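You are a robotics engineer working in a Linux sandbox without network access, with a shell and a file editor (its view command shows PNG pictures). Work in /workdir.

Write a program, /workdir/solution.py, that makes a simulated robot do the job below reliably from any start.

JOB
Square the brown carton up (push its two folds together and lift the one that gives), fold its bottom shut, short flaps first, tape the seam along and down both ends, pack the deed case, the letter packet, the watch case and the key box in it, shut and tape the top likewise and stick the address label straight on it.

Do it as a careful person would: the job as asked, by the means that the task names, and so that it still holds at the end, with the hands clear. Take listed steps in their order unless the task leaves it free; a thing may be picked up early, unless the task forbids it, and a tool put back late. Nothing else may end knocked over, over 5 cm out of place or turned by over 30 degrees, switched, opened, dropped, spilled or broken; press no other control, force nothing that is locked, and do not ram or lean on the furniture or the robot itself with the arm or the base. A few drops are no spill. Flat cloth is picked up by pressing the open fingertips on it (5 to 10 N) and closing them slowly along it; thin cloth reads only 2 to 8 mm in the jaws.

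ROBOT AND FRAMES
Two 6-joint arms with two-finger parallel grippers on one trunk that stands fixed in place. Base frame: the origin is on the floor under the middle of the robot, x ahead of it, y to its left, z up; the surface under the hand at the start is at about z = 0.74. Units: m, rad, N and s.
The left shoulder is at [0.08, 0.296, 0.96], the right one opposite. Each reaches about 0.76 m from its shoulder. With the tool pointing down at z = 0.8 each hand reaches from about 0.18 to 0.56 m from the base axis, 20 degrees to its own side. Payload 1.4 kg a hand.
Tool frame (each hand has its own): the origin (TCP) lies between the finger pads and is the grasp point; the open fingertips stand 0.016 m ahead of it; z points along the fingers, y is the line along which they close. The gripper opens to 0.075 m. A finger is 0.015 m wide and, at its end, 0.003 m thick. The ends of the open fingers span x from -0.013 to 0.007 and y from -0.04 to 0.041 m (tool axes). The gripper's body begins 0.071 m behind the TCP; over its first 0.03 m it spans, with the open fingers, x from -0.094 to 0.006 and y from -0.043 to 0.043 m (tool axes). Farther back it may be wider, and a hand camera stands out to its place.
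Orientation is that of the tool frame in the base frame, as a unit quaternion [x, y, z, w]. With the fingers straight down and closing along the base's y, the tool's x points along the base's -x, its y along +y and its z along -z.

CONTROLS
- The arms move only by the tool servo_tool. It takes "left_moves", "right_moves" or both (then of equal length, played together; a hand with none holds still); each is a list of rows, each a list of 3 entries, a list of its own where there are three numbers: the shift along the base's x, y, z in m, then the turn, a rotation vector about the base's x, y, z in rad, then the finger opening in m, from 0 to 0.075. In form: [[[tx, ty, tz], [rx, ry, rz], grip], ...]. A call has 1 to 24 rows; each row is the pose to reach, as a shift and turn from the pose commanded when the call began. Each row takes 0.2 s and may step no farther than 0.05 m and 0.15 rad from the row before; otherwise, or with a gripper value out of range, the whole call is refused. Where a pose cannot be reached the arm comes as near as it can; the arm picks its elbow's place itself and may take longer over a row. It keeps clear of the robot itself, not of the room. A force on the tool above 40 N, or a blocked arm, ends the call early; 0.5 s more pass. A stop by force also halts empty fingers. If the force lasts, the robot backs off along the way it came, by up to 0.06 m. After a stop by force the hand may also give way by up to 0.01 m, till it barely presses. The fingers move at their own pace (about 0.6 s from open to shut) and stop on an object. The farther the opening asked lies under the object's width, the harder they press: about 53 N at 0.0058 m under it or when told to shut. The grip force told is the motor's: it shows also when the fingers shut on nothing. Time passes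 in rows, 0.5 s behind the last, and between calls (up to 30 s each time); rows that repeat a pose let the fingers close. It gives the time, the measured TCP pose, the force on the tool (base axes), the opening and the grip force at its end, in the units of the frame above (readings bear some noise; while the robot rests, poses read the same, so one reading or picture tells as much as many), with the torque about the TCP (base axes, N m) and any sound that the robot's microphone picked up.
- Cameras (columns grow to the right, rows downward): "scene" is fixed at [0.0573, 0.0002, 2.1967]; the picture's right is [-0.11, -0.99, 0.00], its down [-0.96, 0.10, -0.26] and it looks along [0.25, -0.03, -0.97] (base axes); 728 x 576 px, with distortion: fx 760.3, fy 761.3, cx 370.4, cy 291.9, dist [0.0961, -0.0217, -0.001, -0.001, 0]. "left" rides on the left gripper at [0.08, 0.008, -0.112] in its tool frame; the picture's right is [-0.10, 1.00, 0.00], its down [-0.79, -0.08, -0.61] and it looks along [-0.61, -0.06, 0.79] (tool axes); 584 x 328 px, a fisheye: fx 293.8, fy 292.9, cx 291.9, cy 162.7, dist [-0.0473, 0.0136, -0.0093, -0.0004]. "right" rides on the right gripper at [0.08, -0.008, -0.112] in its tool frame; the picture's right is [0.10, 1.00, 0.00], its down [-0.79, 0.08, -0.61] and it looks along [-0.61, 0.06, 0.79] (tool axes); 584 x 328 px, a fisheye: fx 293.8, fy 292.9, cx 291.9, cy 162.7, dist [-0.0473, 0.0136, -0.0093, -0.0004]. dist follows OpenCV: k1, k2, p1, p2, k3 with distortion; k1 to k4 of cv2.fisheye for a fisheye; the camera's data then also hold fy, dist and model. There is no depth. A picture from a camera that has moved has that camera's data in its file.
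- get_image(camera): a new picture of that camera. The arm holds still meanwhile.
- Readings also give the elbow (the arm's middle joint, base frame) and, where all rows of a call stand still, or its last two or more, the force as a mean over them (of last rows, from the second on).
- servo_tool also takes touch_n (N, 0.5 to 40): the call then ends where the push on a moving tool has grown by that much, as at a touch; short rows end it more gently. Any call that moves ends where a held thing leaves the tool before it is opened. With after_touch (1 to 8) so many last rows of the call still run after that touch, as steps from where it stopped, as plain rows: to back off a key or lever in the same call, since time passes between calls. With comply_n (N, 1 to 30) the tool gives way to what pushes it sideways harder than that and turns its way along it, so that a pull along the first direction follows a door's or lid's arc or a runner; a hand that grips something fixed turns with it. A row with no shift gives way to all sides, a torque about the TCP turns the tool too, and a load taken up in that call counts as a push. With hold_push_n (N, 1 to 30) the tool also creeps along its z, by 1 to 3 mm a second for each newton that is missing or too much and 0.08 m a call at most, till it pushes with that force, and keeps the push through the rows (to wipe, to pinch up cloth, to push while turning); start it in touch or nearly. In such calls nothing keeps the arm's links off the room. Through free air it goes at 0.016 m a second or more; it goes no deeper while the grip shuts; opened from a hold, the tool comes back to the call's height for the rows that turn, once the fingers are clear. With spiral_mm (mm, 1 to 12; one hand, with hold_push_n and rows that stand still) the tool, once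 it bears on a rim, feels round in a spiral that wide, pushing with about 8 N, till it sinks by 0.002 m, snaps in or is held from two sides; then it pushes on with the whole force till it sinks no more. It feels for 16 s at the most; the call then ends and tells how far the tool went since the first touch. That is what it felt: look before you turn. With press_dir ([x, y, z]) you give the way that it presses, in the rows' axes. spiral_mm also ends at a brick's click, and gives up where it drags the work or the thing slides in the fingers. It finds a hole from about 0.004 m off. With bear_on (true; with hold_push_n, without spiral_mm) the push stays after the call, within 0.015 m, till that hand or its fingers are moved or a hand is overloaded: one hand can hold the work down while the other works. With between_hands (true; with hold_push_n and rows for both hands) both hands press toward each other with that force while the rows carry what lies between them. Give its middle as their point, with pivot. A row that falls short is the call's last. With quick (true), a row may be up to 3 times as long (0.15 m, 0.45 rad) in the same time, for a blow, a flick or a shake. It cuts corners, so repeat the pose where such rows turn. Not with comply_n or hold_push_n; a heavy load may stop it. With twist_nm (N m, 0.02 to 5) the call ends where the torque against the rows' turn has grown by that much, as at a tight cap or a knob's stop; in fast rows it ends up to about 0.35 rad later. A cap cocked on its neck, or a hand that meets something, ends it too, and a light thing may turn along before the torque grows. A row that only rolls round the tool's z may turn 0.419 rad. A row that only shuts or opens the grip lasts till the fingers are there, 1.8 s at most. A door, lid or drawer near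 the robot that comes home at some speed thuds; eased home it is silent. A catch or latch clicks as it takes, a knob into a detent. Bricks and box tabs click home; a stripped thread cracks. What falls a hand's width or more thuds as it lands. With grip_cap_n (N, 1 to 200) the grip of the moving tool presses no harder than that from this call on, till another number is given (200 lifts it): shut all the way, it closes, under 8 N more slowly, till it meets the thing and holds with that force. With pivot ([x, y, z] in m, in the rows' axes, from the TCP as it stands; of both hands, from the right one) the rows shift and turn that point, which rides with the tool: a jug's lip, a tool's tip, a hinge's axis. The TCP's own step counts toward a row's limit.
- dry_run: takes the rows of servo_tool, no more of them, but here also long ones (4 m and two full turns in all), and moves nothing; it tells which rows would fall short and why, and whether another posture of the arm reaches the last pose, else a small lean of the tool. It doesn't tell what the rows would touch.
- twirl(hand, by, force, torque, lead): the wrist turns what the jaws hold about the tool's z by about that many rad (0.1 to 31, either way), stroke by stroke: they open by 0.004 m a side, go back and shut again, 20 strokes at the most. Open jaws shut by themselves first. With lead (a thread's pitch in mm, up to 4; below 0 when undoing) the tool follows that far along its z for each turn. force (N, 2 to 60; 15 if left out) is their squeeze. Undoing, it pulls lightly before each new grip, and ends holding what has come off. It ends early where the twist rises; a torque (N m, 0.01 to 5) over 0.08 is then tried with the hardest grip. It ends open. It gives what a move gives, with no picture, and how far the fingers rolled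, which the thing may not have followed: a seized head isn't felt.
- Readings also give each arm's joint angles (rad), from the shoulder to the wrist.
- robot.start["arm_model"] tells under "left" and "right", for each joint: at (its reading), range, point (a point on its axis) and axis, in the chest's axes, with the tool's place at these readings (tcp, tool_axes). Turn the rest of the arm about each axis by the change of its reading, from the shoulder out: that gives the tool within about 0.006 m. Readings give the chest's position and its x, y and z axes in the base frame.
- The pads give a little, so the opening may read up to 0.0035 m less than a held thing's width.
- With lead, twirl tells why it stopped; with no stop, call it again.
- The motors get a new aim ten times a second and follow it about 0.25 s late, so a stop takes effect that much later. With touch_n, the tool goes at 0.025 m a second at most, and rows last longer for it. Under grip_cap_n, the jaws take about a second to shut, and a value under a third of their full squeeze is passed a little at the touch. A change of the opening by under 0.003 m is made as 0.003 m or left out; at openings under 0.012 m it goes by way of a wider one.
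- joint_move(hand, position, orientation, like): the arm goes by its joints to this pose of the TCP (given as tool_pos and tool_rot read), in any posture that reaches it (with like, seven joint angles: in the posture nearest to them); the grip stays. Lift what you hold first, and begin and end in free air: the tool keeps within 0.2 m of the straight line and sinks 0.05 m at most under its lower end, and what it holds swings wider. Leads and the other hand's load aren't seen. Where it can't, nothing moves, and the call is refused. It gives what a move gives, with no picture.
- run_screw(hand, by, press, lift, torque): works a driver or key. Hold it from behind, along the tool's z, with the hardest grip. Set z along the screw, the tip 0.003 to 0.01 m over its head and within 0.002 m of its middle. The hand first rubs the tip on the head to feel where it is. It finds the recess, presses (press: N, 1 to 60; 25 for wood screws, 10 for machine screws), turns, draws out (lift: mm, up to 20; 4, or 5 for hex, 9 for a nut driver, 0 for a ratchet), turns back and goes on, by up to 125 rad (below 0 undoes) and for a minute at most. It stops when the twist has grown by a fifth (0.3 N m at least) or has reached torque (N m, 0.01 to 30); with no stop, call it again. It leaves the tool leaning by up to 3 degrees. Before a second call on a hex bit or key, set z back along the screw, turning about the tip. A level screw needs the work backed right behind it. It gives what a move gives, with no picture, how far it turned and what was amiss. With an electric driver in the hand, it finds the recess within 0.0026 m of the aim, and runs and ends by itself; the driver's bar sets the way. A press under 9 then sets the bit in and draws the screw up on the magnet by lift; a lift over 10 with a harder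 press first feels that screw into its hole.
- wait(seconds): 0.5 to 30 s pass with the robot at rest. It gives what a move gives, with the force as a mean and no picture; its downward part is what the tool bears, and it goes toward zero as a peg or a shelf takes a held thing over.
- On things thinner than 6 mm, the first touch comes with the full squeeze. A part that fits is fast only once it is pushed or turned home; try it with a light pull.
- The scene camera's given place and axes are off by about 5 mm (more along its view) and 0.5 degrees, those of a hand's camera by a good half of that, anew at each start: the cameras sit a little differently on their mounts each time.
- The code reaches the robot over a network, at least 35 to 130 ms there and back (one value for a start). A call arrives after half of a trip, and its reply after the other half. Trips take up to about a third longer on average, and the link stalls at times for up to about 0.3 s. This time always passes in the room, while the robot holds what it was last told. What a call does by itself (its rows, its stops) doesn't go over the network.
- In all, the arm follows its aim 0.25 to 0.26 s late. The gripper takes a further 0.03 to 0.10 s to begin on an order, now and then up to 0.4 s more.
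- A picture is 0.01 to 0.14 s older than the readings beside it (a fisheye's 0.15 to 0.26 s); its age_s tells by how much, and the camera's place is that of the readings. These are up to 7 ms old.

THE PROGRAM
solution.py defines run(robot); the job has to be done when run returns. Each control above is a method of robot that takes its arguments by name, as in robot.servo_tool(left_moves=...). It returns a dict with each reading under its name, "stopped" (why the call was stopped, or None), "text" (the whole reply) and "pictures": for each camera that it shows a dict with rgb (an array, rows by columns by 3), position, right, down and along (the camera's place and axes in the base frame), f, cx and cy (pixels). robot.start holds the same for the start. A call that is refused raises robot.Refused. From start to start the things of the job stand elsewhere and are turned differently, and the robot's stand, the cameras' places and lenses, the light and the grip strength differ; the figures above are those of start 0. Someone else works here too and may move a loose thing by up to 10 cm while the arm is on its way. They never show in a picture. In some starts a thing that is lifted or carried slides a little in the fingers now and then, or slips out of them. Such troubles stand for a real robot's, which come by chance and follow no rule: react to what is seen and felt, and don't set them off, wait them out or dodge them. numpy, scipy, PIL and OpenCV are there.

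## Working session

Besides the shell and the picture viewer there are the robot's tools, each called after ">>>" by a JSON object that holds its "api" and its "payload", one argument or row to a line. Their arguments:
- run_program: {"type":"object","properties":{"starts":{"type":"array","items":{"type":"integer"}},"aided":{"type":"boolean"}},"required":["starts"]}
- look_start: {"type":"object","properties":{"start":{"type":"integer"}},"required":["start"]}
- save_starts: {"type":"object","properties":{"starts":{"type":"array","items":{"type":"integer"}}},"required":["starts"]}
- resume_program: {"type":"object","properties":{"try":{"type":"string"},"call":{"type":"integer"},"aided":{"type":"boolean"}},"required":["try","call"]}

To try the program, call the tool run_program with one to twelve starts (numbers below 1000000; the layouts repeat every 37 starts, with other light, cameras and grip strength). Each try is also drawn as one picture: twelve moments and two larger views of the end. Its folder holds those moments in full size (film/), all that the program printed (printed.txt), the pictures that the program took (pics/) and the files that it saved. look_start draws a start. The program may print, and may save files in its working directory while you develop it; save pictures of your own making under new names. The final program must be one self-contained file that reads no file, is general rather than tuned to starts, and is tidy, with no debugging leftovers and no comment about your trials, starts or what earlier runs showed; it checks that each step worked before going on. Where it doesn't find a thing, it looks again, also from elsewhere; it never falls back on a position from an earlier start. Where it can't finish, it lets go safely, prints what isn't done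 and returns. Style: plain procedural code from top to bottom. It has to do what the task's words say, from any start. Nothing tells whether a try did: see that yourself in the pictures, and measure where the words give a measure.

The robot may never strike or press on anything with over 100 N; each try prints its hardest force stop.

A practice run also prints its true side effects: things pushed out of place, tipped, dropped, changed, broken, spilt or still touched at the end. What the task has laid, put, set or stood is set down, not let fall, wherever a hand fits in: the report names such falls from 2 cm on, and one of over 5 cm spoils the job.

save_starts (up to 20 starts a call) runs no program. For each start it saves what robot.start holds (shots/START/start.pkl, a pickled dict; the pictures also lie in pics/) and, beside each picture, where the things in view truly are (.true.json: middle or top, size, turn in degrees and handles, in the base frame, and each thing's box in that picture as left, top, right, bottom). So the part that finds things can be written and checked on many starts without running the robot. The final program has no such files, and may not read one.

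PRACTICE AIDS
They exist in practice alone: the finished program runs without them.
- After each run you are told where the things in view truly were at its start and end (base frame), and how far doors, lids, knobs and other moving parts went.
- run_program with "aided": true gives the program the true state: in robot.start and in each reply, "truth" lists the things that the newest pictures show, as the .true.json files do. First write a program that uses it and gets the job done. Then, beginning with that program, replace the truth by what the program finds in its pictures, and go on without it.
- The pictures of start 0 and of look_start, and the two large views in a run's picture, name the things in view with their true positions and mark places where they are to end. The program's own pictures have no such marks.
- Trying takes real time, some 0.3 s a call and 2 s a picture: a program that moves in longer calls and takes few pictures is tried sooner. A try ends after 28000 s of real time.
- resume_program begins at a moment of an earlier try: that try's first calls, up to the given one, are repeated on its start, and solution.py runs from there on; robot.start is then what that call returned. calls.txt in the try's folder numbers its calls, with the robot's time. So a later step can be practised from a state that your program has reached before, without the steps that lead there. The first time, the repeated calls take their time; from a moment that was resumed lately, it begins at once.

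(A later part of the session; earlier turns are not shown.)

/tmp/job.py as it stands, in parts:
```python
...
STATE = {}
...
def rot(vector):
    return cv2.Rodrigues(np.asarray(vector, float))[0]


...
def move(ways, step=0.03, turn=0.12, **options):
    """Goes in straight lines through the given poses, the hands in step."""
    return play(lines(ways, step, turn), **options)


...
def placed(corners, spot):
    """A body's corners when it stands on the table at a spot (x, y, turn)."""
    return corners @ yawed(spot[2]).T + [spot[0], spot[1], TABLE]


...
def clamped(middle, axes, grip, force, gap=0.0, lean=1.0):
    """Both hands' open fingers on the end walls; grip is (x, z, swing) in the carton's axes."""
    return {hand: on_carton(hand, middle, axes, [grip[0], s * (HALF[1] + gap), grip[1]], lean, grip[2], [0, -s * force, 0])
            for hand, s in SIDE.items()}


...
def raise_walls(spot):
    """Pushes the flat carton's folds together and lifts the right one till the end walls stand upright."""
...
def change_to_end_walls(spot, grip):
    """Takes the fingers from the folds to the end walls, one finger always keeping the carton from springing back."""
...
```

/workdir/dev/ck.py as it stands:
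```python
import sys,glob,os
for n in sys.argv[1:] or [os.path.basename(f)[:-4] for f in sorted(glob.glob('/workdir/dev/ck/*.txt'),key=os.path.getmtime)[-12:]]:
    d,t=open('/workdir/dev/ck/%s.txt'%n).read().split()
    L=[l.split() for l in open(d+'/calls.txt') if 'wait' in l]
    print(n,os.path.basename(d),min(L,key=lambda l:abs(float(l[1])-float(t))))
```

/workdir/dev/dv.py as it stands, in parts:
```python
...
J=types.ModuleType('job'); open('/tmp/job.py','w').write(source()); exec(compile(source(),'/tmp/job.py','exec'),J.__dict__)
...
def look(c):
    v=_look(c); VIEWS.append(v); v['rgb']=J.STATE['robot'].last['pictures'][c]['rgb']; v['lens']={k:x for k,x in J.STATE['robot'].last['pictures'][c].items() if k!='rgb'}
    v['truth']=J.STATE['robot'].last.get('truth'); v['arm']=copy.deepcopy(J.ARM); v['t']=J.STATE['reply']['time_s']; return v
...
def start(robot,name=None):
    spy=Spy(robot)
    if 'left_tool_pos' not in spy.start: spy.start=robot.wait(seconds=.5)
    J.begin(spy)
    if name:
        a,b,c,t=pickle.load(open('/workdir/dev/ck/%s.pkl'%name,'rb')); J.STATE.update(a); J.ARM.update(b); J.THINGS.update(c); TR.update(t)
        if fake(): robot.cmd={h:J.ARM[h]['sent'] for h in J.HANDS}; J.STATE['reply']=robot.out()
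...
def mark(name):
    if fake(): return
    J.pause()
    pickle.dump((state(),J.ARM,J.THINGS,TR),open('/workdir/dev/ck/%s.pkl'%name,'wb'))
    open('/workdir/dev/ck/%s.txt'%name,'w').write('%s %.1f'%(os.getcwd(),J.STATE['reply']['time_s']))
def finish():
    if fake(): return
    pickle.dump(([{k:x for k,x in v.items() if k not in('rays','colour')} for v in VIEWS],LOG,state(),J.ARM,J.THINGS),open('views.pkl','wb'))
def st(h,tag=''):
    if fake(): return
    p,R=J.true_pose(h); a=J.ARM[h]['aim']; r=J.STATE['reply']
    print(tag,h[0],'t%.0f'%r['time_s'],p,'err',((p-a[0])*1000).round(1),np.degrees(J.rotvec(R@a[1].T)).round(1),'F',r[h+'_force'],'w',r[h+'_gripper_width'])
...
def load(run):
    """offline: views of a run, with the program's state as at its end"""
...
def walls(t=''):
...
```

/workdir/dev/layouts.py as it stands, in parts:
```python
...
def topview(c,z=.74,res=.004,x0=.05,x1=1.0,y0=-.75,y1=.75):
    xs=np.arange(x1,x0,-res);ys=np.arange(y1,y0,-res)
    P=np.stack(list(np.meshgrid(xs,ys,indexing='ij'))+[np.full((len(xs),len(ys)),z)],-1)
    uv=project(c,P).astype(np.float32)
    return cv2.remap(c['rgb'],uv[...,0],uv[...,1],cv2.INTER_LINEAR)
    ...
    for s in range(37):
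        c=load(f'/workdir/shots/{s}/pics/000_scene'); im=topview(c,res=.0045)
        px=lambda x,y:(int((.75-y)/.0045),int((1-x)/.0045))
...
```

View /workdir/v/a.png

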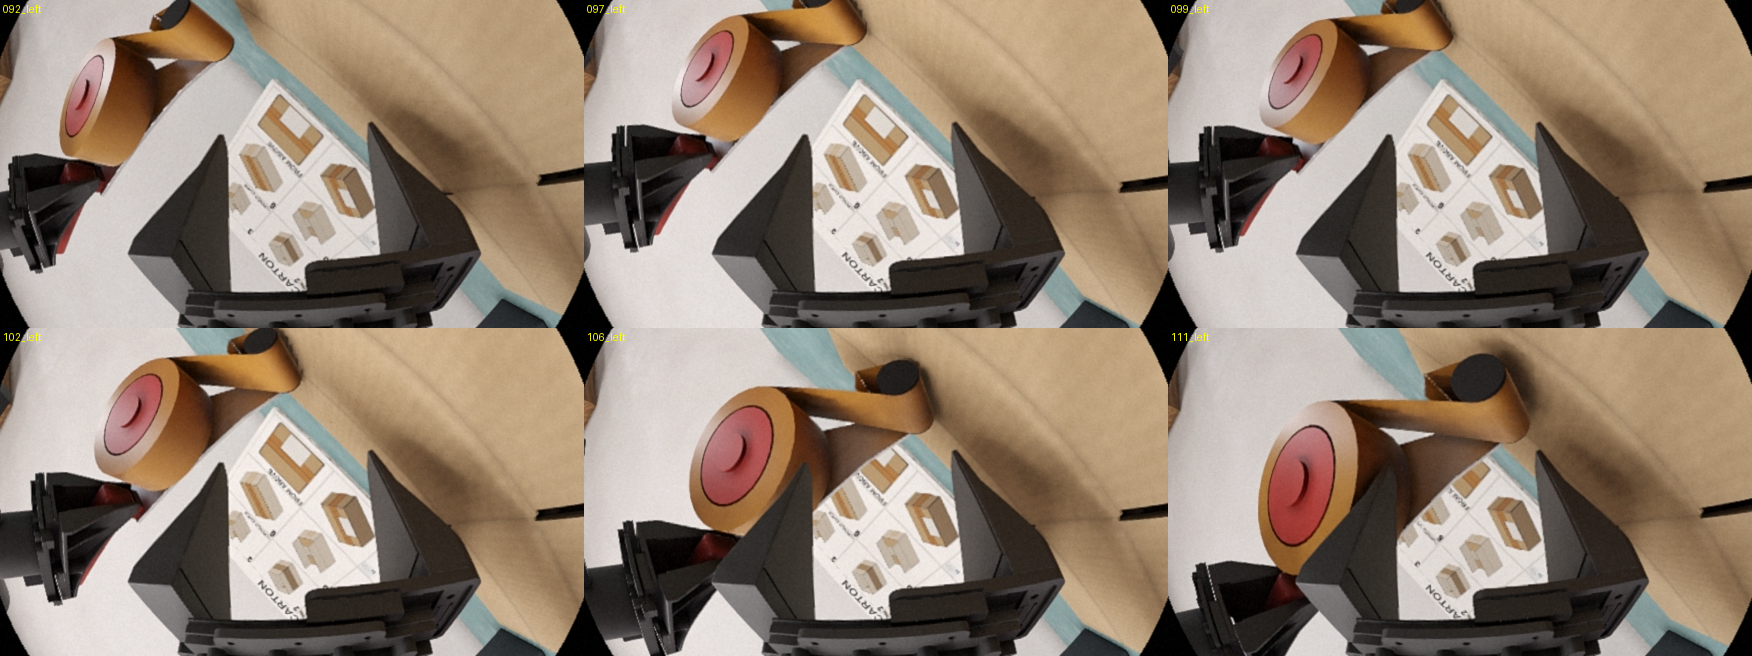

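```bash
cd /workdir && grep -l "gun" runs/0{0,1}*/solution.py | tr '\n' ' '; echo; cat runs/017*/solution.py; cat runs/017*/printed.txt | cut -c1-200; cat runs/014*/solution.py | tail -22; cat runs/014*/printed.txt | cut -c1-180 | head -20; cat dev/layouts.py | head -12
```

```text
runs/016_start35/solution.py runs/017_start35/solution.py runs/018_start35/solution.py runs/019_start35/solution.py 
import sys; sys.path.insert(0,'/workdir/dev')
from lib import *
from gunik import gunR
def run(robot):
    init(robot); S['touch']=['red tape gun']
    h='right'; S['grip'][h]=.05
    first=True
    for gx,beta,dz in ((-.04,0,-.008),(-.034,0,-.008),(-.036,.25,-.008),(-.036,.45,-.006),(-.036,.55,-.004)):
        g1,G1=gun_truth()
        if type(robot).__name__=='Fake': G1=rz(-55); g1=np.array([.424,-.106,.782])
        T=rv([0,-beta,0])@rz(180)@DOWN
        p=g1+G1@[gx,-.015,dz]; R=G1@T
        if first: look('left',[.58,.22,.88],[.42,0,.78]); jgo({h:(p-R[:,2]*.08,R)})
        first=False
        mv(h,p-R[:,2]*.05,R); mv(h,p,step=.015); st(h,'at'); grip(h,0); pic('left')
        rel(h,[0,0,.035],step=.008); S['r']=robot.wait(seconds=1); st(h,'lift %s %s'%(gx,beta)); print(S['r']['right_gripper_force'],S['r']['right_ft_torque']); pic(h); pic('left'); gun_truth()
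        rel(h,[0,0,-.033],step=.008); grip(h,.05); mv(h,p-R[:,2]*.05,R)
gun [0.424, -0.106, 0.782] -56.0 0 [[0.357, -0.039, 0.782]]
at r t29 p [ 0.3888 -0.081   0.7767] err [-0.4  0.2  2.7] rot [ 0.3 -0.4 -0.1] F [-0.9  0.8  6.5] w 0.0496
lift -0.04 0 r t34 p [ 0.3861 -0.0807  0.8054] err [-3.1  0.5 -3.6] rot [0.7 0.6 0.1] F [ 0.4  0.1 -5. ] w 0.0217
57.2 [0.13, 0.15, -0.02]
gun [0.42, -0.104, 0.787] -55.0 5 [[0.352, -0.038, 0.789]]
gun [0.42, -0.107, 0.782] -55.0 0 [[0.352, -0.041, 0.782]]
at r t40 p [ 0.3871 -0.0865  0.7767] err [-1.1  1.3  2.7] rot [ 0.8 -0.   0.4] F [-2.   1.7  8.1] w 0.0496
lift -0.034 0 r t44 p [ 0.3847 -0.0877  0.8045] err [-3.5  0.1 -4.5] rot [0.5 0.7 0.4] F [-0.1  0.5 -5.7] w 0.022
57.3 [0.11, 0.18, 0.03]
gun [0.42, -0.11, 0.807] -54.0 5 [[0.351, -0.044, 0.81]]
gun [0.422, -0.11, 0.782] -56.0 0 [[0.354, -0.042, 0.782]]
at r t50 p [ 0.3917 -0.0866  0.7763] err [2.3 1.9 2.3] rot [ 0.7 -1.1  0.4] F [-0.2  0.4  4.6] w 0.0499
lift -0.036 0.25 r t54 p [ 0.3855 -0.085   0.8036] err [-3.9  3.5 -5.4] rot [1.3 1.3 0.3] F [-0.4  0.7 -5.4] w 0.022
57.3 [0.1, 0.18, 0.01]
gun [0.427, -0.112, 0.806] -55.0 6 [[0.358, -0.046, 0.812]]
gun [0.427, -0.116, 0.782] -55.0 0 [[0.359, -0.049, 0.782]]
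at r t61 p [ 0.3938 -0.094   0.7794] err [-0.3  1.1  3.4] rot [ 0.3 -0.4  0.2] F [-1.1  1.6  2.1] w 0.0499
lift -0.036 0.45 r t65 p [ 0.3906 -0.0923  0.8046] err [-3.5  2.8 -6.4] rot [1.5 1.5 0.3] F [-0.3  0.1 -3.8] w 0.022
56.8 [0.17, 0.17, 0.04]
gun [0.434, -0.119, 0.806] -54.0 6 [[0.365, -0.054, 0.806]]
gun [0.437, -0.12, 0.782] -48.0 0 [[0.361, -0.062, 0.782]]
at r t72 p [ 0.4004 -0.1014  0.7834] err [-1.4  1.9  5.4] rot [ 0.5 -0.2  0.2] F [-1.5  3.3 11.2] w 0.0499
lift -0.036 0.55 r t76 p [ 0.3966 -0.1013  0.8057] err [-5.2  2.  -7.3] rot [1.2 1.7 0.3] F [-0.4 -0.4 -4.3] w 0.0217
57.2 [0.09, 0.17, -0.02]
gun [0.444, -0.125, 0.804] -46.0 8 [[0.366, -0.07, 0.799]]
import sys; sys.path.insert(0,'/workdir/dev')
from lib import *
def run(robot):
    init(robot); carton_state('0')
    yh=-.129; w=.03
    def P(a,press=0):
        a=np.radians(a); b=max(a,np.pi/2)/2
        R=rv([np.pi/2-b,0,0])@DOWN
        C=np.array([.40,yh-.163*np.cos(a),.743+.163*np.sin(a)])
        return tip(C+R[:,2]*(w/2/np.tan(b))-Z*press,R)
    def sweep(a0,a1,press=0): play({'right':[P(a,press) for a in np.linspace(a0,a1,int(abs(a1-a0)/6)+2)]})
    p,R=P(35); mv('right',p-.05*R[:,2]+[0,0,.01],R,g=w); mv('right',p,R,step=.02)
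    sweep(35,98); st('right'); carton_state(98)
    mv('right',*P(100,.01)); st('right'); carton_state('pressed')
    rel('left',[0,.05,0]); rel('left',[-.05,.15,.17]); carton_state('left away')
    go({'right':[(S['cmd']['right'][0]+[0,-.08,0],None)]},step=.015); yh-=.08; carton_state('shifted')
    for a in (125,150,172):
        sweep(100,a,.008); st('right'); carton_state(a)
        if a<170: sweep(a,100,.008); st('right')
    sweep(172,100,.004); st('right'); carton_state('back'); rel('right',[0,-.05,.06]); carton_state('rel')
    robot.wait(seconds=20); carton_state('20 s')
0 bawa 145 | lewa 35 | riwa 35
 r t29 p [ 0.3983 -0.1032  0.9112] err [-1.7  5.1  4.6] rot [ 1.8 -0.3  0. ] F [-0.1 -1.9  2.9] w 0.0302
98 bawa 80 | lewa 100 | riwa 100
 r t30 p [ 0.3978 -0.0949  0.9076] err [-2.2  8.  11.5] rot [ 3.2  0.2 -0.2] F [-0.3 -1.4  7. ] w 0.031
pressed bawa 77 | lewa 103 | riwa 103
   WARN {('left', 'key box'): (-0.006, 1, 2)}
left away bawa 77 | riwa 103
shifted bawa 105 | lewa 75 | riwa 75
 r t37 p [ 0.3986 -0.0891  0.9044] err [-1.4 30.2 28.6] rot [11.2  1.1 -0.3] F [-0.3  3.1 15.3] w 0.031
125 bawa 74 | riwa 106
 r t39 p [ 0.3982 -0.1784  0.902 ] err [-1.8  4.5  3.9] rot [ 1.3 -0.1 -0.1] F [-0.5 -1.2  3. ] w 0.0299
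   STOP stopped in row 8 (right hand): the force on the tool passed its limit at 47 N (the readings are from after the stop); the commanded pose is now the me
 r t41 p [ 0.3703 -0.1153  0.8916] err [0. 0. 0.] rot [0. 0. 0.] F [-2.  -1.3  2.9] w 0.0299
150 bawa 123 | leto 2 | lewa 57 | riwa 57
 r t44 p [ 0.4094 -0.1809  0.8934] err [ 9.4  2.  -4.7] rot [-0.1 -2.2 -0.6] F [-1.7  0.6  0.4] w 0.0299
 r t47 p [ 0.4077 -0.0489  0.7696] err [ 7.7 -0.3 -3. ] rot [ 0.1 -2.2  1.3] F [-0.1 -0.7  1.8] w 0.0299
172 C [0.429, 0.122, 0.743] yaw -100.0 tilt 1 | bawa 178 | lewa 2 | riwa 2
 r t51 p [ 0.4103 -0.1816  0.8975] err [10.3  1.3 -4.6] rot [ 0.1 -2.4 -0.8] F [-1.  -0.5  0.3] w 0.0299
back bawa 173 | lewa 7 | riwa 7
rel bawa 173 | lewa 7 | riwa 7
from cam import *
def truth(s):
    T={}
    for c in ['scene','left','right']:
        for t in json.load(open(f'/workdir/shots/{s}/pics/000_{c}.true.json'))['things']: T[t['name']]=t
    return T
def topview(c,z=.74,res=.004,x0=.05,x1=1.0,y0=-.75,y1=.75):
    xs=np.arange(x1,x0,-res);ys=np.arange(y1,y0,-res)
    P=np.stack(list(np.meshgrid(xs,ys,indexing='ij'))+[np.full((len(xs),len(ys)),z)],-1)
    uv=project(c,P).astype(np.float32)
    return cv2.remap(c['rgb'],uv[...,0],uv[...,1],cv2.INTER_LINEAR)
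if __name__=='__main__':
```

```bash
cd /workdir && cat > /tmp/t.py <<'E'
import sys; sys.path.insert(0,'/workdir/dev')
from layouts import *
ims=[]
for s in (4,7,10,12,17,27,33,36):
    c=load(f'/workdir/shots/{s}/pics/000_scene'); im=topview(c,res=.004,x0=.1,x1=1.0,y0=-.9,y1=.9).copy()
    for x in np.arange(.2,1,.2): cv2.line(im,(0,int((1-x)/.004)),(im.shape[1],int((1-x)/.004)),(255,255,0),1)
    for y in np.arange(-.8,.9,.2): cv2.line(im,(int((.9-y)/.004),0),(int((.9-y)/.004),im.shape[0]),(255,255,0) if abs(y)>.01 else (255,0,0),1)
    cv2.putText(im,str(s),(3,14),0,.5,(255,0,255),2); ims.append(im)
Image.fromarray(np.vstack([np.hstack(ims[i:i+2]) for i in range(0,8,2)])).save('v/a.png')
E
python /tmp/t.py
```

```text
(no output)
```

View /workdir/v/a.png

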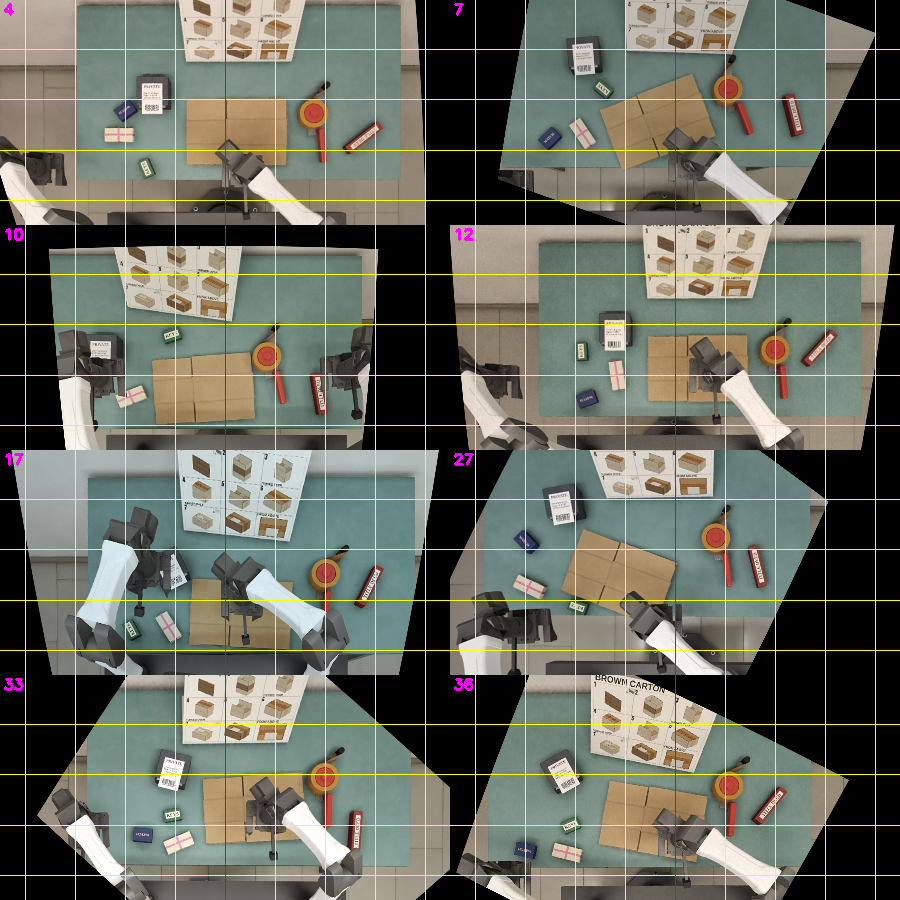

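```bash
cd /workdir && cat > solution.py <<'E'
import sys; sys.path.insert(0,'/workdir/dev')
from dv import *
def run(robot):
    start(robot,'slid')
    try:
        s1=np.array([.41,.07,0]); T=J.together; F=J.folds_held
        J.move(T([F(s1,0,gap=.006)]))
        J.raise_walls(s1); walls('up'); st('right'); J.look('right'); mark('up')
        g=(0,.015,-.92); m=J.move
        def mv(*a,**k): r=m(*a,**k); walls('  mv'); st('right'); return r
        J.move=mv; J.change_to_end_walls(s1,g); J.move=m
        mid=J.placed(np.array([0,0,.083]),s1)
        def P(c,f,F):
            l,r=J.clamped(c,J.rot([0,f,0]),(g[0],.003,g[2]),F),J.clamped(c,J.rot([0,f,0]),g,F)
            return {'left':l['left'],'right':r['right']}
        J.move(T([P(mid,0,5),P(mid,0,8),P(mid,0,12)]),step=.006); walls('clamp'); mark('clamp')
        Q=lambda f,up,F=12:P(np.array([.41,.07-.07*f/1.57,.74+.131*np.sin(f)+.083*np.cos(f)+up]),f,F)
        for a,b in ((0,.1),(.1,.3),(.3,.8),(.8,np.pi/2)):
            J.move(T([Q(f,.012) for f in np.linspace(a,b,5)]),step=.015,turn=.08)
            if (walls(b) or 90)<80: return
        J.move(T([Q(np.pi/2,0)]),step=.004); walls('down'); mark('stood')
    finally: finish()
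E
python dev/fake.py 4 2>&1 | tail -12
```

```text
   WARN {('r', 'gun'): (-0.012, 4, 5)}
   WARN {('r', 'gun'): (-0.012, 0, 11)}
   WARN {('r', 'ik'): (-0.017, 5, 6)}
   WARN {('r', 'ik'): (-0.036, 5, 11)}
time 34.800000000000004
```

>>> {"api": "resume_program", "payload": {
  "try": "023_start4",
  "call": 54,
  "aided": true
}}

```text
start 4: the program ran to its end; ended at 114 s after 25 calls; force stops 0; side effects: cp carton right is still touched; cp carton left is still touched; picture: runs/038_start4/film.png
truly, at the start (base frame, m): brown carton middle [0.475, 0.04, 0.742], turned -90.0 degrees; deed case middle [0.449, -0.537, 0.758], turned 128.0 degrees; brown carton inside top [0.43, 0.04, 0.823], turned -90.0 degrees; letter packet middle [0.463, 0.424, 0.752], turned -90.0 degrees; watch case middle [0.558, 0.398, 0.756], turned 126.0 degrees; key box middle [0.33, 0.316, 0.753], turned 23.0 degrees; address label middle [0.59, 0.28, 0.815], turned -90.0 degrees; brown carton back bottom flap middle [0.384, -0.12, 0.751], turned to 0.0 degrees (shut 90.0, open 0.0); brown carton front bottom flap middle [0.384, 0.04, 0.742], turned to 0.0 degrees (shut 90.0, open 0.0); brown carton left bottom flap middle [0.388, 0.08, 0.748], turned to 0.0 degrees (shut 90.0, open 0.0); brown carton back wall middle [0.475, -0.12, 0.751], turned to 178.0 degrees (shut 90.0, open 0.0); brown carton left wall middle [0.475, 0.08, 0.748], turned to 2.0 degrees (shut 90.0, open 0.0); brown carton back top flap middle [0.566, -0.12, 0.751], turned to 0.0 degrees (shut 90.0, open 0.0); brown carton front top flap middle [0.566, 0.04, 0.742], turned to 0.0 degrees (shut 90.0, open 0.0); brown carton left top flap middle [0.562, 0.08, 0.748], turned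 to 0.0 degrees (shut 90.0, open 0.0); red tape gun middle [0.504, -0.348, 0.769], turned 5.0 degrees
truly, at the end (base frame, m): deed case middle [0.449, -0.537, 0.758], turned 128.0 degrees; brown carton inside top [0.388, 0.1, 0.851], turned -80.0 degrees; letter packet middle [0.463, 0.424, 0.752], turned -90.0 degrees; watch case middle [0.558, 0.398, 0.756], turned 126.0 degrees; key box middle [0.33, 0.316, 0.753], turned 23.0 degrees; address label middle [0.59, 0.28, 0.815], turned -90.0 degrees; brown carton right bottom flap middle [0.374, -0.065, 0.882], turned to -0.0 degrees (shut 90.0, open 0.0); brown carton left wall middle [0.418, 0.183, 0.821], turned to 59.8 degrees (shut 90.0, open 0.0); brown carton right wall middle [0.46, -0.049, 0.882], turned to 59.8 degrees (shut 90.0, open 0.0); brown carton left bottom flap middle [0.332, 0.167, 0.821], turned to 0.0 degrees (shut 90.0, open 0.0); brown carton left top flap middle [0.504, 0.198, 0.821], turned to 0.0 degrees (shut 90.0, open 0.0); brown carton back bottom flap middle [0.353, 0.03, 0.93], turned to 0.0 degrees (shut 90.0, open 0.0); brown carton back wall middle [0.443, 0.047, 0.93], turned to 120.2 degrees (shut 90.0, open 0.0); brown carton right top flap middle [0.546, -0.034, 0.882], turned to -0.0 degrees (shut 90.0, open 0.0); brown carton front bottom flap middle [0.346, 0.071, 0.772], turned to 0.1 degrees (shut 90.0, open 0.0); brown carton back top flap middle [0.533, 0.063, 0.93], turned to 0.0 degrees (shut 90.0, open 0.0)
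truly, parts that move: brown carton back bottom flap turns from 90 (shut) to 0 (open) degrees: 0 at the start, 0 to 0 on the way, 0 at the end; brown carton front bottom flap turns from 90 (shut) to 0 (open) degrees: 0 at the start, 0 to 0.1 on the way, 0.1 at the end; brown carton left bottom flap turns from 90 (shut) to 0 (open) degrees: 0 at the start, 0 to 0 on the way, 0 at the end; brown carton back wall turns from 90 (shut) to 0 (open) degrees: 178 at the start, 86.8 to 178 on the way, 120.2 at the end; brown carton left wall turns from 90 (shut) to 0 (open) degrees: 2 at the start, 2 to 93.2 on the way, 59.8 at the end; brown carton back top flap turns from 90 (shut) to 0 (open) degrees: 0 at the start, 0 to 0 on the way, 0 at the end; brown carton front top flap turns from 90 (shut) to 0 (open) degrees: 0 at the start, 0 to 0 on the way, 0 at the end; brown carton left top flap turns from 90 (shut) to 0 (open) degrees: 0 at the start, 0 to 0 on the way, 0 at the end
   WARN {('r', 'gun'): (-0.012, 4, 5)}
   WARN {('r', 'gun'): (-0.012, 0, 11)}
up t93 [0.6, 1.0, 0.5] [-0.7, -1.5, 4.0] a [91.5] l[0.414, 0.189, 0.827] r[0.411, -0.055, 0.824]
 r t93 [ 0.408 -0.083  0.894] err [ 1.3 -2.1 -2.5] [-0.4 -0.6  0. ] F [-0.7, -1.5, 4.0] w 0.0597
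  mv t97 [-0.1, 0.3, 1.1] [0.9, -0.5, 4.0] a [90.8] l[0.414, 0.189, 0.824] r[0.411, -0.055, 0.824]
 r t97 [ 0.408 -0.083  0.894] err [ 0.9 -2.2 -2.5] [-0.4 -0.5  0. ] F [0.9, -0.5, 4.0] w 0.0597
  mv t99 [1.2, 3.4, 0.7] [0.7, -2.9, 4.8] a [90.6] l[0.414, 0.189, 0.824] r[0.411, -0.055, 0.824]
 r t99 [ 0.408 -0.083  0.894] err [ 0.9 -2.2 -2.5] [-0.4 -0.5  0. ] F [0.7, -2.9, 4.8] w 0.0597
   WARN {('r', 'ik'): (-0.017, 5, 6)}
  mv t104 [-0.6, 2.8, -0.8] [-0.7, -2.2, 1.4] a [90.4] l[0.417, 0.186, 0.823] r[0.393, -0.057, 0.834]
 r t104 [ 0.387 -0.073  0.876] err [-2.5  1.1 -0.6] [-0.4 -0.6  0.8] F [-0.7, -2.2, 1.4] w 0.0594
   WARN {('r', 'ik'): (-0.036, 5, 11)}
  mv t107 [0.2, 6.2, -0.5] [-1.3, -6.3, 3.1] a [92.9] l[0.425, 0.187, 0.823] r[0.406, -0.056, 0.824]
 r t107 [ 0.404 -0.069  0.854] err [-3.7  1.7  6.1] [ 1.8 -0.2  1.7] F [-1.3, -6.3, 3.1] w 0.0594
clamp t109 [1.2, 13.7, -1.4] [-0.6, -14.2, 6.6] a [93.2] l[0.428, 0.188, 0.823] r[0.407, -0.055, 0.824]
0.1 t112 [0.0, 12.1, -1.2] [0.1, -11.8, -1.1] a [92.2] l[0.421, 0.183, 0.824] r[0.408, -0.061, 0.824]
0.3 t114 [-0.1, 0.3, 0.3] [-0.4, -0.3, -1.2] a [61.0] l[0.418, 0.181, 0.822] r[0.456, -0.052, 0.883]
```

```bash
cd /workdir && python dev/ck.py clamp && cat > solution.py <<'E'
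import sys; sys.path.insert(0,'/workdir/dev')
from dv import *
def run(robot):
    start(robot,'clamp')
    try:
        s1=np.array([.415,.07,0]); T=J.together; g=(0,.01,-.92)
        mid=J.placed(np.array([0,0,.083]),s1)
        def P(up,F): return J.clamped(mid+up*Z,np.eye(3),g,F)
        for i in range(5):
            J.move(T([P(0,4),P(-.001,4),P(0,12)]),step=.006); walls('down')
            for up in (.004,.008,.012,.02):
                J.move(T([P(up,12)]),step=.004)
                if (walls(' up %.3f'%up) or 90)<80: return
            J.move(T([P(0,12)]),step=.005)
    finally: finish()
E
```

```text
clamp 038_start4 ['75', '110.2', 's', 'wait']
```

>>> {"api": "resume_program", "payload": {
  "try": "038_start4",
  "call": 75,
  "aided": true
}}

```text
start 4: the program ran to its end; ended at 120 s after 15 calls; force stops 0; side effects: cp carton right is still touched; cp carton left is still touched; picture: runs/039_start4/film.png
truly, at the start (base frame, m): brown carton middle [0.475, 0.04, 0.742], turned -90.0 degrees; deed case middle [0.449, -0.537, 0.758], turned 128.0 degrees; brown carton inside top [0.43, 0.04, 0.823], turned -90.0 degrees; letter packet middle [0.463, 0.424, 0.752], turned -90.0 degrees; watch case middle [0.558, 0.398, 0.756], turned 126.0 degrees; key box middle [0.33, 0.316, 0.753], turned 23.0 degrees; address label middle [0.59, 0.28, 0.815], turned -90.0 degrees; brown carton back bottom flap middle [0.384, -0.12, 0.751], turned to 0.0 degrees (shut 90.0, open 0.0); brown carton front bottom flap middle [0.384, 0.04, 0.742], turned to 0.0 degrees (shut 90.0, open 0.0); brown carton left bottom flap middle [0.388, 0.08, 0.748], turned to 0.0 degrees (shut 90.0, open 0.0); brown carton back wall middle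 [0.475, -0.12, 0.751], turned to 178.0 degrees (shut 90.0, open 0.0); brown carton left wall middle [0.475, 0.08, 0.748], turned to 2.0 degrees (shut 90.0, open 0.0); brown carton back top flap middle [0.566, -0.12, 0.751], turned to 0.0 degrees (shut 90.0, open 0.0); brown carton front top flap middle [0.566, 0.04, 0.742], turned to 0.0 degrees (shut 90.0, open 0.0); brown carton left top flap middle [0.562, 0.08, 0.748], turned to 0.0 degrees (shut 90.0, open 0.0); red tape gun middle [0.504, -0.348, 0.769], turned 5.0 degrees
truly, at the end (base frame, m): brown carton middle [0.436, 0.101, 0.775], turned -83.0 degrees; deed case middle [0.449, -0.537, 0.758], turned 128.0 degrees; brown carton inside top [0.389, 0.118, 0.853], turned -83.0 degrees; letter packet middle [0.463, 0.424, 0.752], turned -90.0 degrees; watch case middle [0.558, 0.398, 0.756], turned 126.0 degrees; key box middle [0.33, 0.316, 0.753], turned 23.0 degrees; address label middle [0.59, 0.28, 0.815], turned -90.0 degrees; brown carton left wall middle [0.426, 0.182, 0.816], turned to 47.4 degrees (shut 90.0, open 0.0); brown carton right bottom flap middle [0.369, -0.061, 0.88], turned to -0.0 degrees (shut 90.0, open 0.0); brown carton right wall middle [0.456, -0.05, 0.88], turned to 47.4 degrees (shut 90.0, open 0.0); brown carton left bottom flap middle [0.339, 0.171, 0.816], turned to 0.0 degrees (shut 90.0, open 0.0); brown carton left top flap middle [0.512, 0.193, 0.816], turned to 0.0 degrees (shut 90.0, open 0.0); brown carton back bottom flap middle [0.355, 0.019, 0.921], turned to 0.0 degrees (shut 90.0, open 0.0); brown carton back wall middle [0.445, 0.031, 0.921], turned to 132.6 degrees (shut 90.0, open 0.0); brown carton front bottom flap middle [0.346, 0.089, 0.775], turned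 to 0.0 degrees (shut 90.0, open 0.0); brown carton right top flap middle [0.542, -0.039, 0.88], turned to -0.0 degrees (shut 90.0, open 0.0)
truly, parts that move: brown carton back bottom flap turns from 90 (shut) to 0 (open) degrees: 0 at the start, 0 to 0 on the way, 0 at the end; brown carton front bottom flap turns from 90 (shut) to 0 (open) degrees: 0 at the start, 0 to 0 on the way, 0 at the end; brown carton left bottom flap turns from 90 (shut) to 0 (open) degrees: 0 at the start, 0 to 0 on the way, 0 at the end; brown carton back wall turns from 90 (shut) to 0 (open) degrees: 178 at the start, 86.8 to 178 on the way, 132.6 at the end; brown carton left wall turns from 90 (shut) to 0 (open) degrees: 2 at the start, 2 to 93.2 on the way, 47.4 at the end; brown carton back top flap turns from 90 (shut) to 0 (open) degrees: 0 at the start, 0 to 0 on the way, 0 at the end; brown carton front top flap turns from 90 (shut) to 0 (open) degrees: 0 at the start, 0 to 0 on the way, 0 at the end; brown carton left top flap turns from 90 (shut) to 0 (open) degrees: 0 at the start, 0 to 0 on the way, 0 at the end
down t112 [1.0, 11.9, -1.2] [-2.2, -12.7, 5.8] a [92.3] l[0.429, 0.189, 0.824] r[0.409, -0.054, 0.824]
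 up 0.004 t113 [0.3, 13.4, -2.5] [-1.2, -13.0, 2.0] a [92.2] l[0.427, 0.188, 0.824] r[0.409, -0.055, 0.824]
 up 0.008 t114 [1.3, 10.6, -0.6] [-0.1, -11.7, -0.6] a [91.5] l[0.424, 0.188, 0.824] r[0.412, -0.056, 0.824]
 up 0.012 t115 [0.2, 12.1, -1.1] [-0.5, -12.6, -1.8] a [90.8] l[0.424, 0.188, 0.824] r[0.415, -0.056, 0.824]
 up 0.020 t116 [0.9, 11.8, -0.6] [0.2, -10.5, -1.0] a [90.1] l[0.424, 0.188, 0.824] r[0.419, -0.056, 0.824]
down t119 [1.0, 1.1, 0.0] [-0.6, -0.7, -0.7] a [47.7] l[0.426, 0.181, 0.816] r[0.457, -0.052, 0.878]
 up 0.004 t120 [-0.1, 0.1, -1.0] [0.0, -0.7, -0.9] a [47.4] l[0.426, 0.182, 0.816] r[0.456, -0.05, 0.88]
```

```bash
cd /workdir && cat > solution.py <<'E'
import sys; sys.path.insert(0,'/workdir/dev')
from dv import *
def run(robot):
    start(robot,'clamp')
    try:
        s1=np.array([.415,.07,0]); T=J.together; g=(0,.01,-.92)
        mid=J.placed(np.array([0,0,.083]),s1)
        def P(up,F,f=0): return J.clamped(mid+up*Z,J.rot([0,f,0]),g,F)
        J.move(T([P(0,10)]),step=.006); walls('down')
        for up,f in ((.012,0),(.024,0),(.04,.2),(.05,.5)):
            J.move(T([P(up,10,f)]),step=.004,turn=.05,hold_push_n=10,between_hands=True)
            if (walls(' up %.3f'%up) or 90)<80: break
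            st('left'); st('right')
        print(J.STATE['reply']['text'])
    finally: finish()
E
```

```text
(no output)
```

>>> {"api": "resume_program", "payload": {
  "try": "038_start4",
  "call": 75,
  "aided": true
}}

```text
start 4: the program ran to its end; ended at 116 s after 8 calls; force stops 0; side effects: cp carton right is still touched; cp carton left is still touched; picture: runs/040_start4/film.png
truly, at the start (base frame, m): brown carton middle [0.475, 0.04, 0.742], turned -90.0 degrees; deed case middle [0.449, -0.537, 0.758], turned 128.0 degrees; brown carton inside top [0.43, 0.04, 0.823], turned -90.0 degrees; letter packet middle [0.463, 0.424, 0.752], turned -90.0 degrees; watch case middle [0.558, 0.398, 0.756], turned 126.0 degrees; key box middle [0.33, 0.316, 0.753], turned 23.0 degrees; address label middle [0.59, 0.28, 0.815], turned -90.0 degrees; brown carton back bottom flap middle [0.384, -0.12, 0.751], turned to 0.0 degrees (shut 90.0, open 0.0); brown carton front bottom flap middle [0.384, 0.04, 0.742], turned to 0.0 degrees (shut 90.0, open 0.0); brown carton left bottom flap middle [0.388, 0.08, 0.748], turned to 0.0 degrees (shut 90.0, open 0.0); brown carton back wall middle [0.475, -0.12, 0.751], turned to 178.0 degrees (shut 90.0, open 0.0); brown carton left wall middle [0.475, 0.08, 0.748], turned to 2.0 degrees (shut 90.0, open 0.0); brown carton back top flap middle [0.566, -0.12, 0.751], turned to 0.0 degrees (shut 90.0, open 0.0); brown carton front top flap middle [0.566, 0.04, 0.742], turned to 0.0 degrees (shut 90.0, open 0.0); brown carton left top flap middle [0.562, 0.08, 0.748], turned to 0.0 degrees (shut 90.0, open 0.0); red tape gun middle [0.504, -0.348, 0.769], turned 5.0 degrees
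truly, at the end (base frame, m): brown carton middle [0.44, 0.101, 0.781], turned -81.0 degrees; deed case middle [0.449, -0.537, 0.758], turned 128.0 degrees; brown carton inside top [0.392, 0.121, 0.858], turned -81.0 degrees; letter packet middle [0.463, 0.424, 0.752], turned -90.0 degrees; watch case middle [0.558, 0.398, 0.756], turned 126.0 degrees; key box middle [0.33, 0.316, 0.753], turned 23.0 degrees; address label middle [0.59, 0.28, 0.815], turned -90.0 degrees; brown carton right bottom flap middle [0.374, -0.05, 0.897], turned to -0.0 degrees (shut 90.0, open 0.0); brown carton right wall middle [0.461, -0.037, 0.897], turned to 52.1 degrees (shut 90.0, open 0.0); brown carton left wall middle [0.426, 0.191, 0.82], turned to 52.1 degrees (shut 90.0, open 0.0); brown carton left bottom flap middle [0.34, 0.177, 0.82], turned to 0.0 degrees (shut 90.0, open 0.0); brown carton left top flap middle [0.513, 0.204, 0.82], turned to 0.0 degrees (shut 90.0, open 0.0); brown carton back bottom flap middle [0.357, 0.038, 0.936], turned to 0.0 degrees (shut 90.0, open 0.0); brown carton back wall middle [0.447, 0.052, 0.936], turned to 127.9 degrees (shut 90.0, open 0.0); brown carton right top flap middle [0.547, -0.024, 0.897], turned to -0.0 degrees (shut 90.0, open 0.0); brown carton front bottom flap middle [0.349, 0.088, 0.781], turned to 0.1 degrees (shut 90.0, open 0.0)
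truly, parts that move: brown carton back bottom flap turns from 90 (shut) to 0 (open) degrees: 0 at the start, 0 to 0 on the way, 0 at the end; brown carton front bottom flap turns from 90 (shut) to 0 (open) degrees: 0 at the start, 0 to 0.1 on the way, 0.1 at the end; brown carton left bottom flap turns from 90 (shut) to 0 (open) degrees: 0 at the start, 0 to 0 on the way, 0 at the end; brown carton back wall turns from 90 (shut) to 0 (open) degrees: 178 at the start, 86.4 to 178 on the way, 127.9 at the end; brown carton left wall turns from 90 (shut) to 0 (open) degrees: 2 at the start, 2 to 93.6 on the way, 52.1 at the end; brown carton back top flap turns from 90 (shut) to 0 (open) degrees: 0 at the start, 0 to 0 on the way, 0 at the end; brown carton front top flap turns from 90 (shut) to 0 (open) degrees: 0 at the start, 0 to 0.3 on the way, 0.3 at the end; brown carton left top flap turns from 90 (shut) to 0 (open) degrees: 0 at the start, 0 to 0 on the way, 0 at the end
down t111 [1.1, 11.0, -1.0] [-2.7, -13.1, 6.4] a [93.6] l[0.433, 0.189, 0.823] r[0.407, -0.054, 0.824]
 up 0.012 t113 [-0.4, 9.5, -2.2] [-0.3, -9.6, -0.1] a [91.2] l[0.425, 0.188, 0.824] r[0.415, -0.056, 0.824]
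 l t113 [0.414 0.212 0.843] err [ 1.3  1.8 -3.6] [0.9 0.3 0.4] F [-0.4, 9.5, -2.2] w 0.0604
 r t113 [ 0.409 -0.068  0.851] err [-4.1  2.6  4.1] [ 0.9 -0.6  1.8] F [-0.3, -9.6, -0.1] w 0.0597
 up 0.024 t114 [1.0, 9.5, -0.2] [0.3, -10.6, -0.8] a [90.2] l[0.425, 0.188, 0.824] r[0.421, -0.056, 0.824]
 l t114 [0.413 0.212 0.856] err [ 0.5  1.5 -3.2] [0.8 0.  0.3] F [1.0, 9.5, -0.2] w 0.0604
 r t114 [ 0.411 -0.069  0.86 ] err [-2.   1.6  1.6] [ 0.3 -0.1  0.8] F [0.3, -10.6, -0.8] w 0.0597
 up 0.040 t116 [-1.0, 0.9, -0.2] [-0.4, -1.9, -1.9] a [52.1] l[0.426, 0.191, 0.82] r[0.461, -0.037, 0.897]
time_s: 115.9
left_tool_pos: [0.409, 0.1945, 0.8864]
left_tool_rot: [-0.444, 0.69, -0.558, -0.126]
left_force: [-1.0, 0.9, -0.2]
left_ft_torque: [0.04, -0.03, -0.01]
left_gripper_width: 0.0604
left_gripper_force: 0.0
left_joint angles: [-0.19, 0.524, 0.0, 2.246, -0.037, 0.387, 1.232]
left_elbow: [0.209, 0.3291, 1.1889]
right_tool_pos: [0.4129, -0.0568, 0.8766]
right_tool_rot: [0.456, 0.703, 0.534, -0.109]
right_force: [-0.4, -1.9, -1.9]
right_ft_torque: [0.04, -0.01, -0.03]
right_gripper_width: 0.0594
right_gripper_force: 0.0
right_joint angles: [0.239, 0.548, 0.0, 2.36, -0.681, 0.728, 1.826]
right_elbow: [0.213, -0.263, 1.1849]
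left joints allow a turn about the tool's z of: [3.491, -0.698]
right joints allow a turn about the tool's z of: [0.175, -4.014]
chest position: [0.0002, -0.0002, 0.96]
chest axes: [[1.0, 0.0, 0.0], [0.0, 1.0, 0.0], [0.0, 0.0, 1.0]]
```

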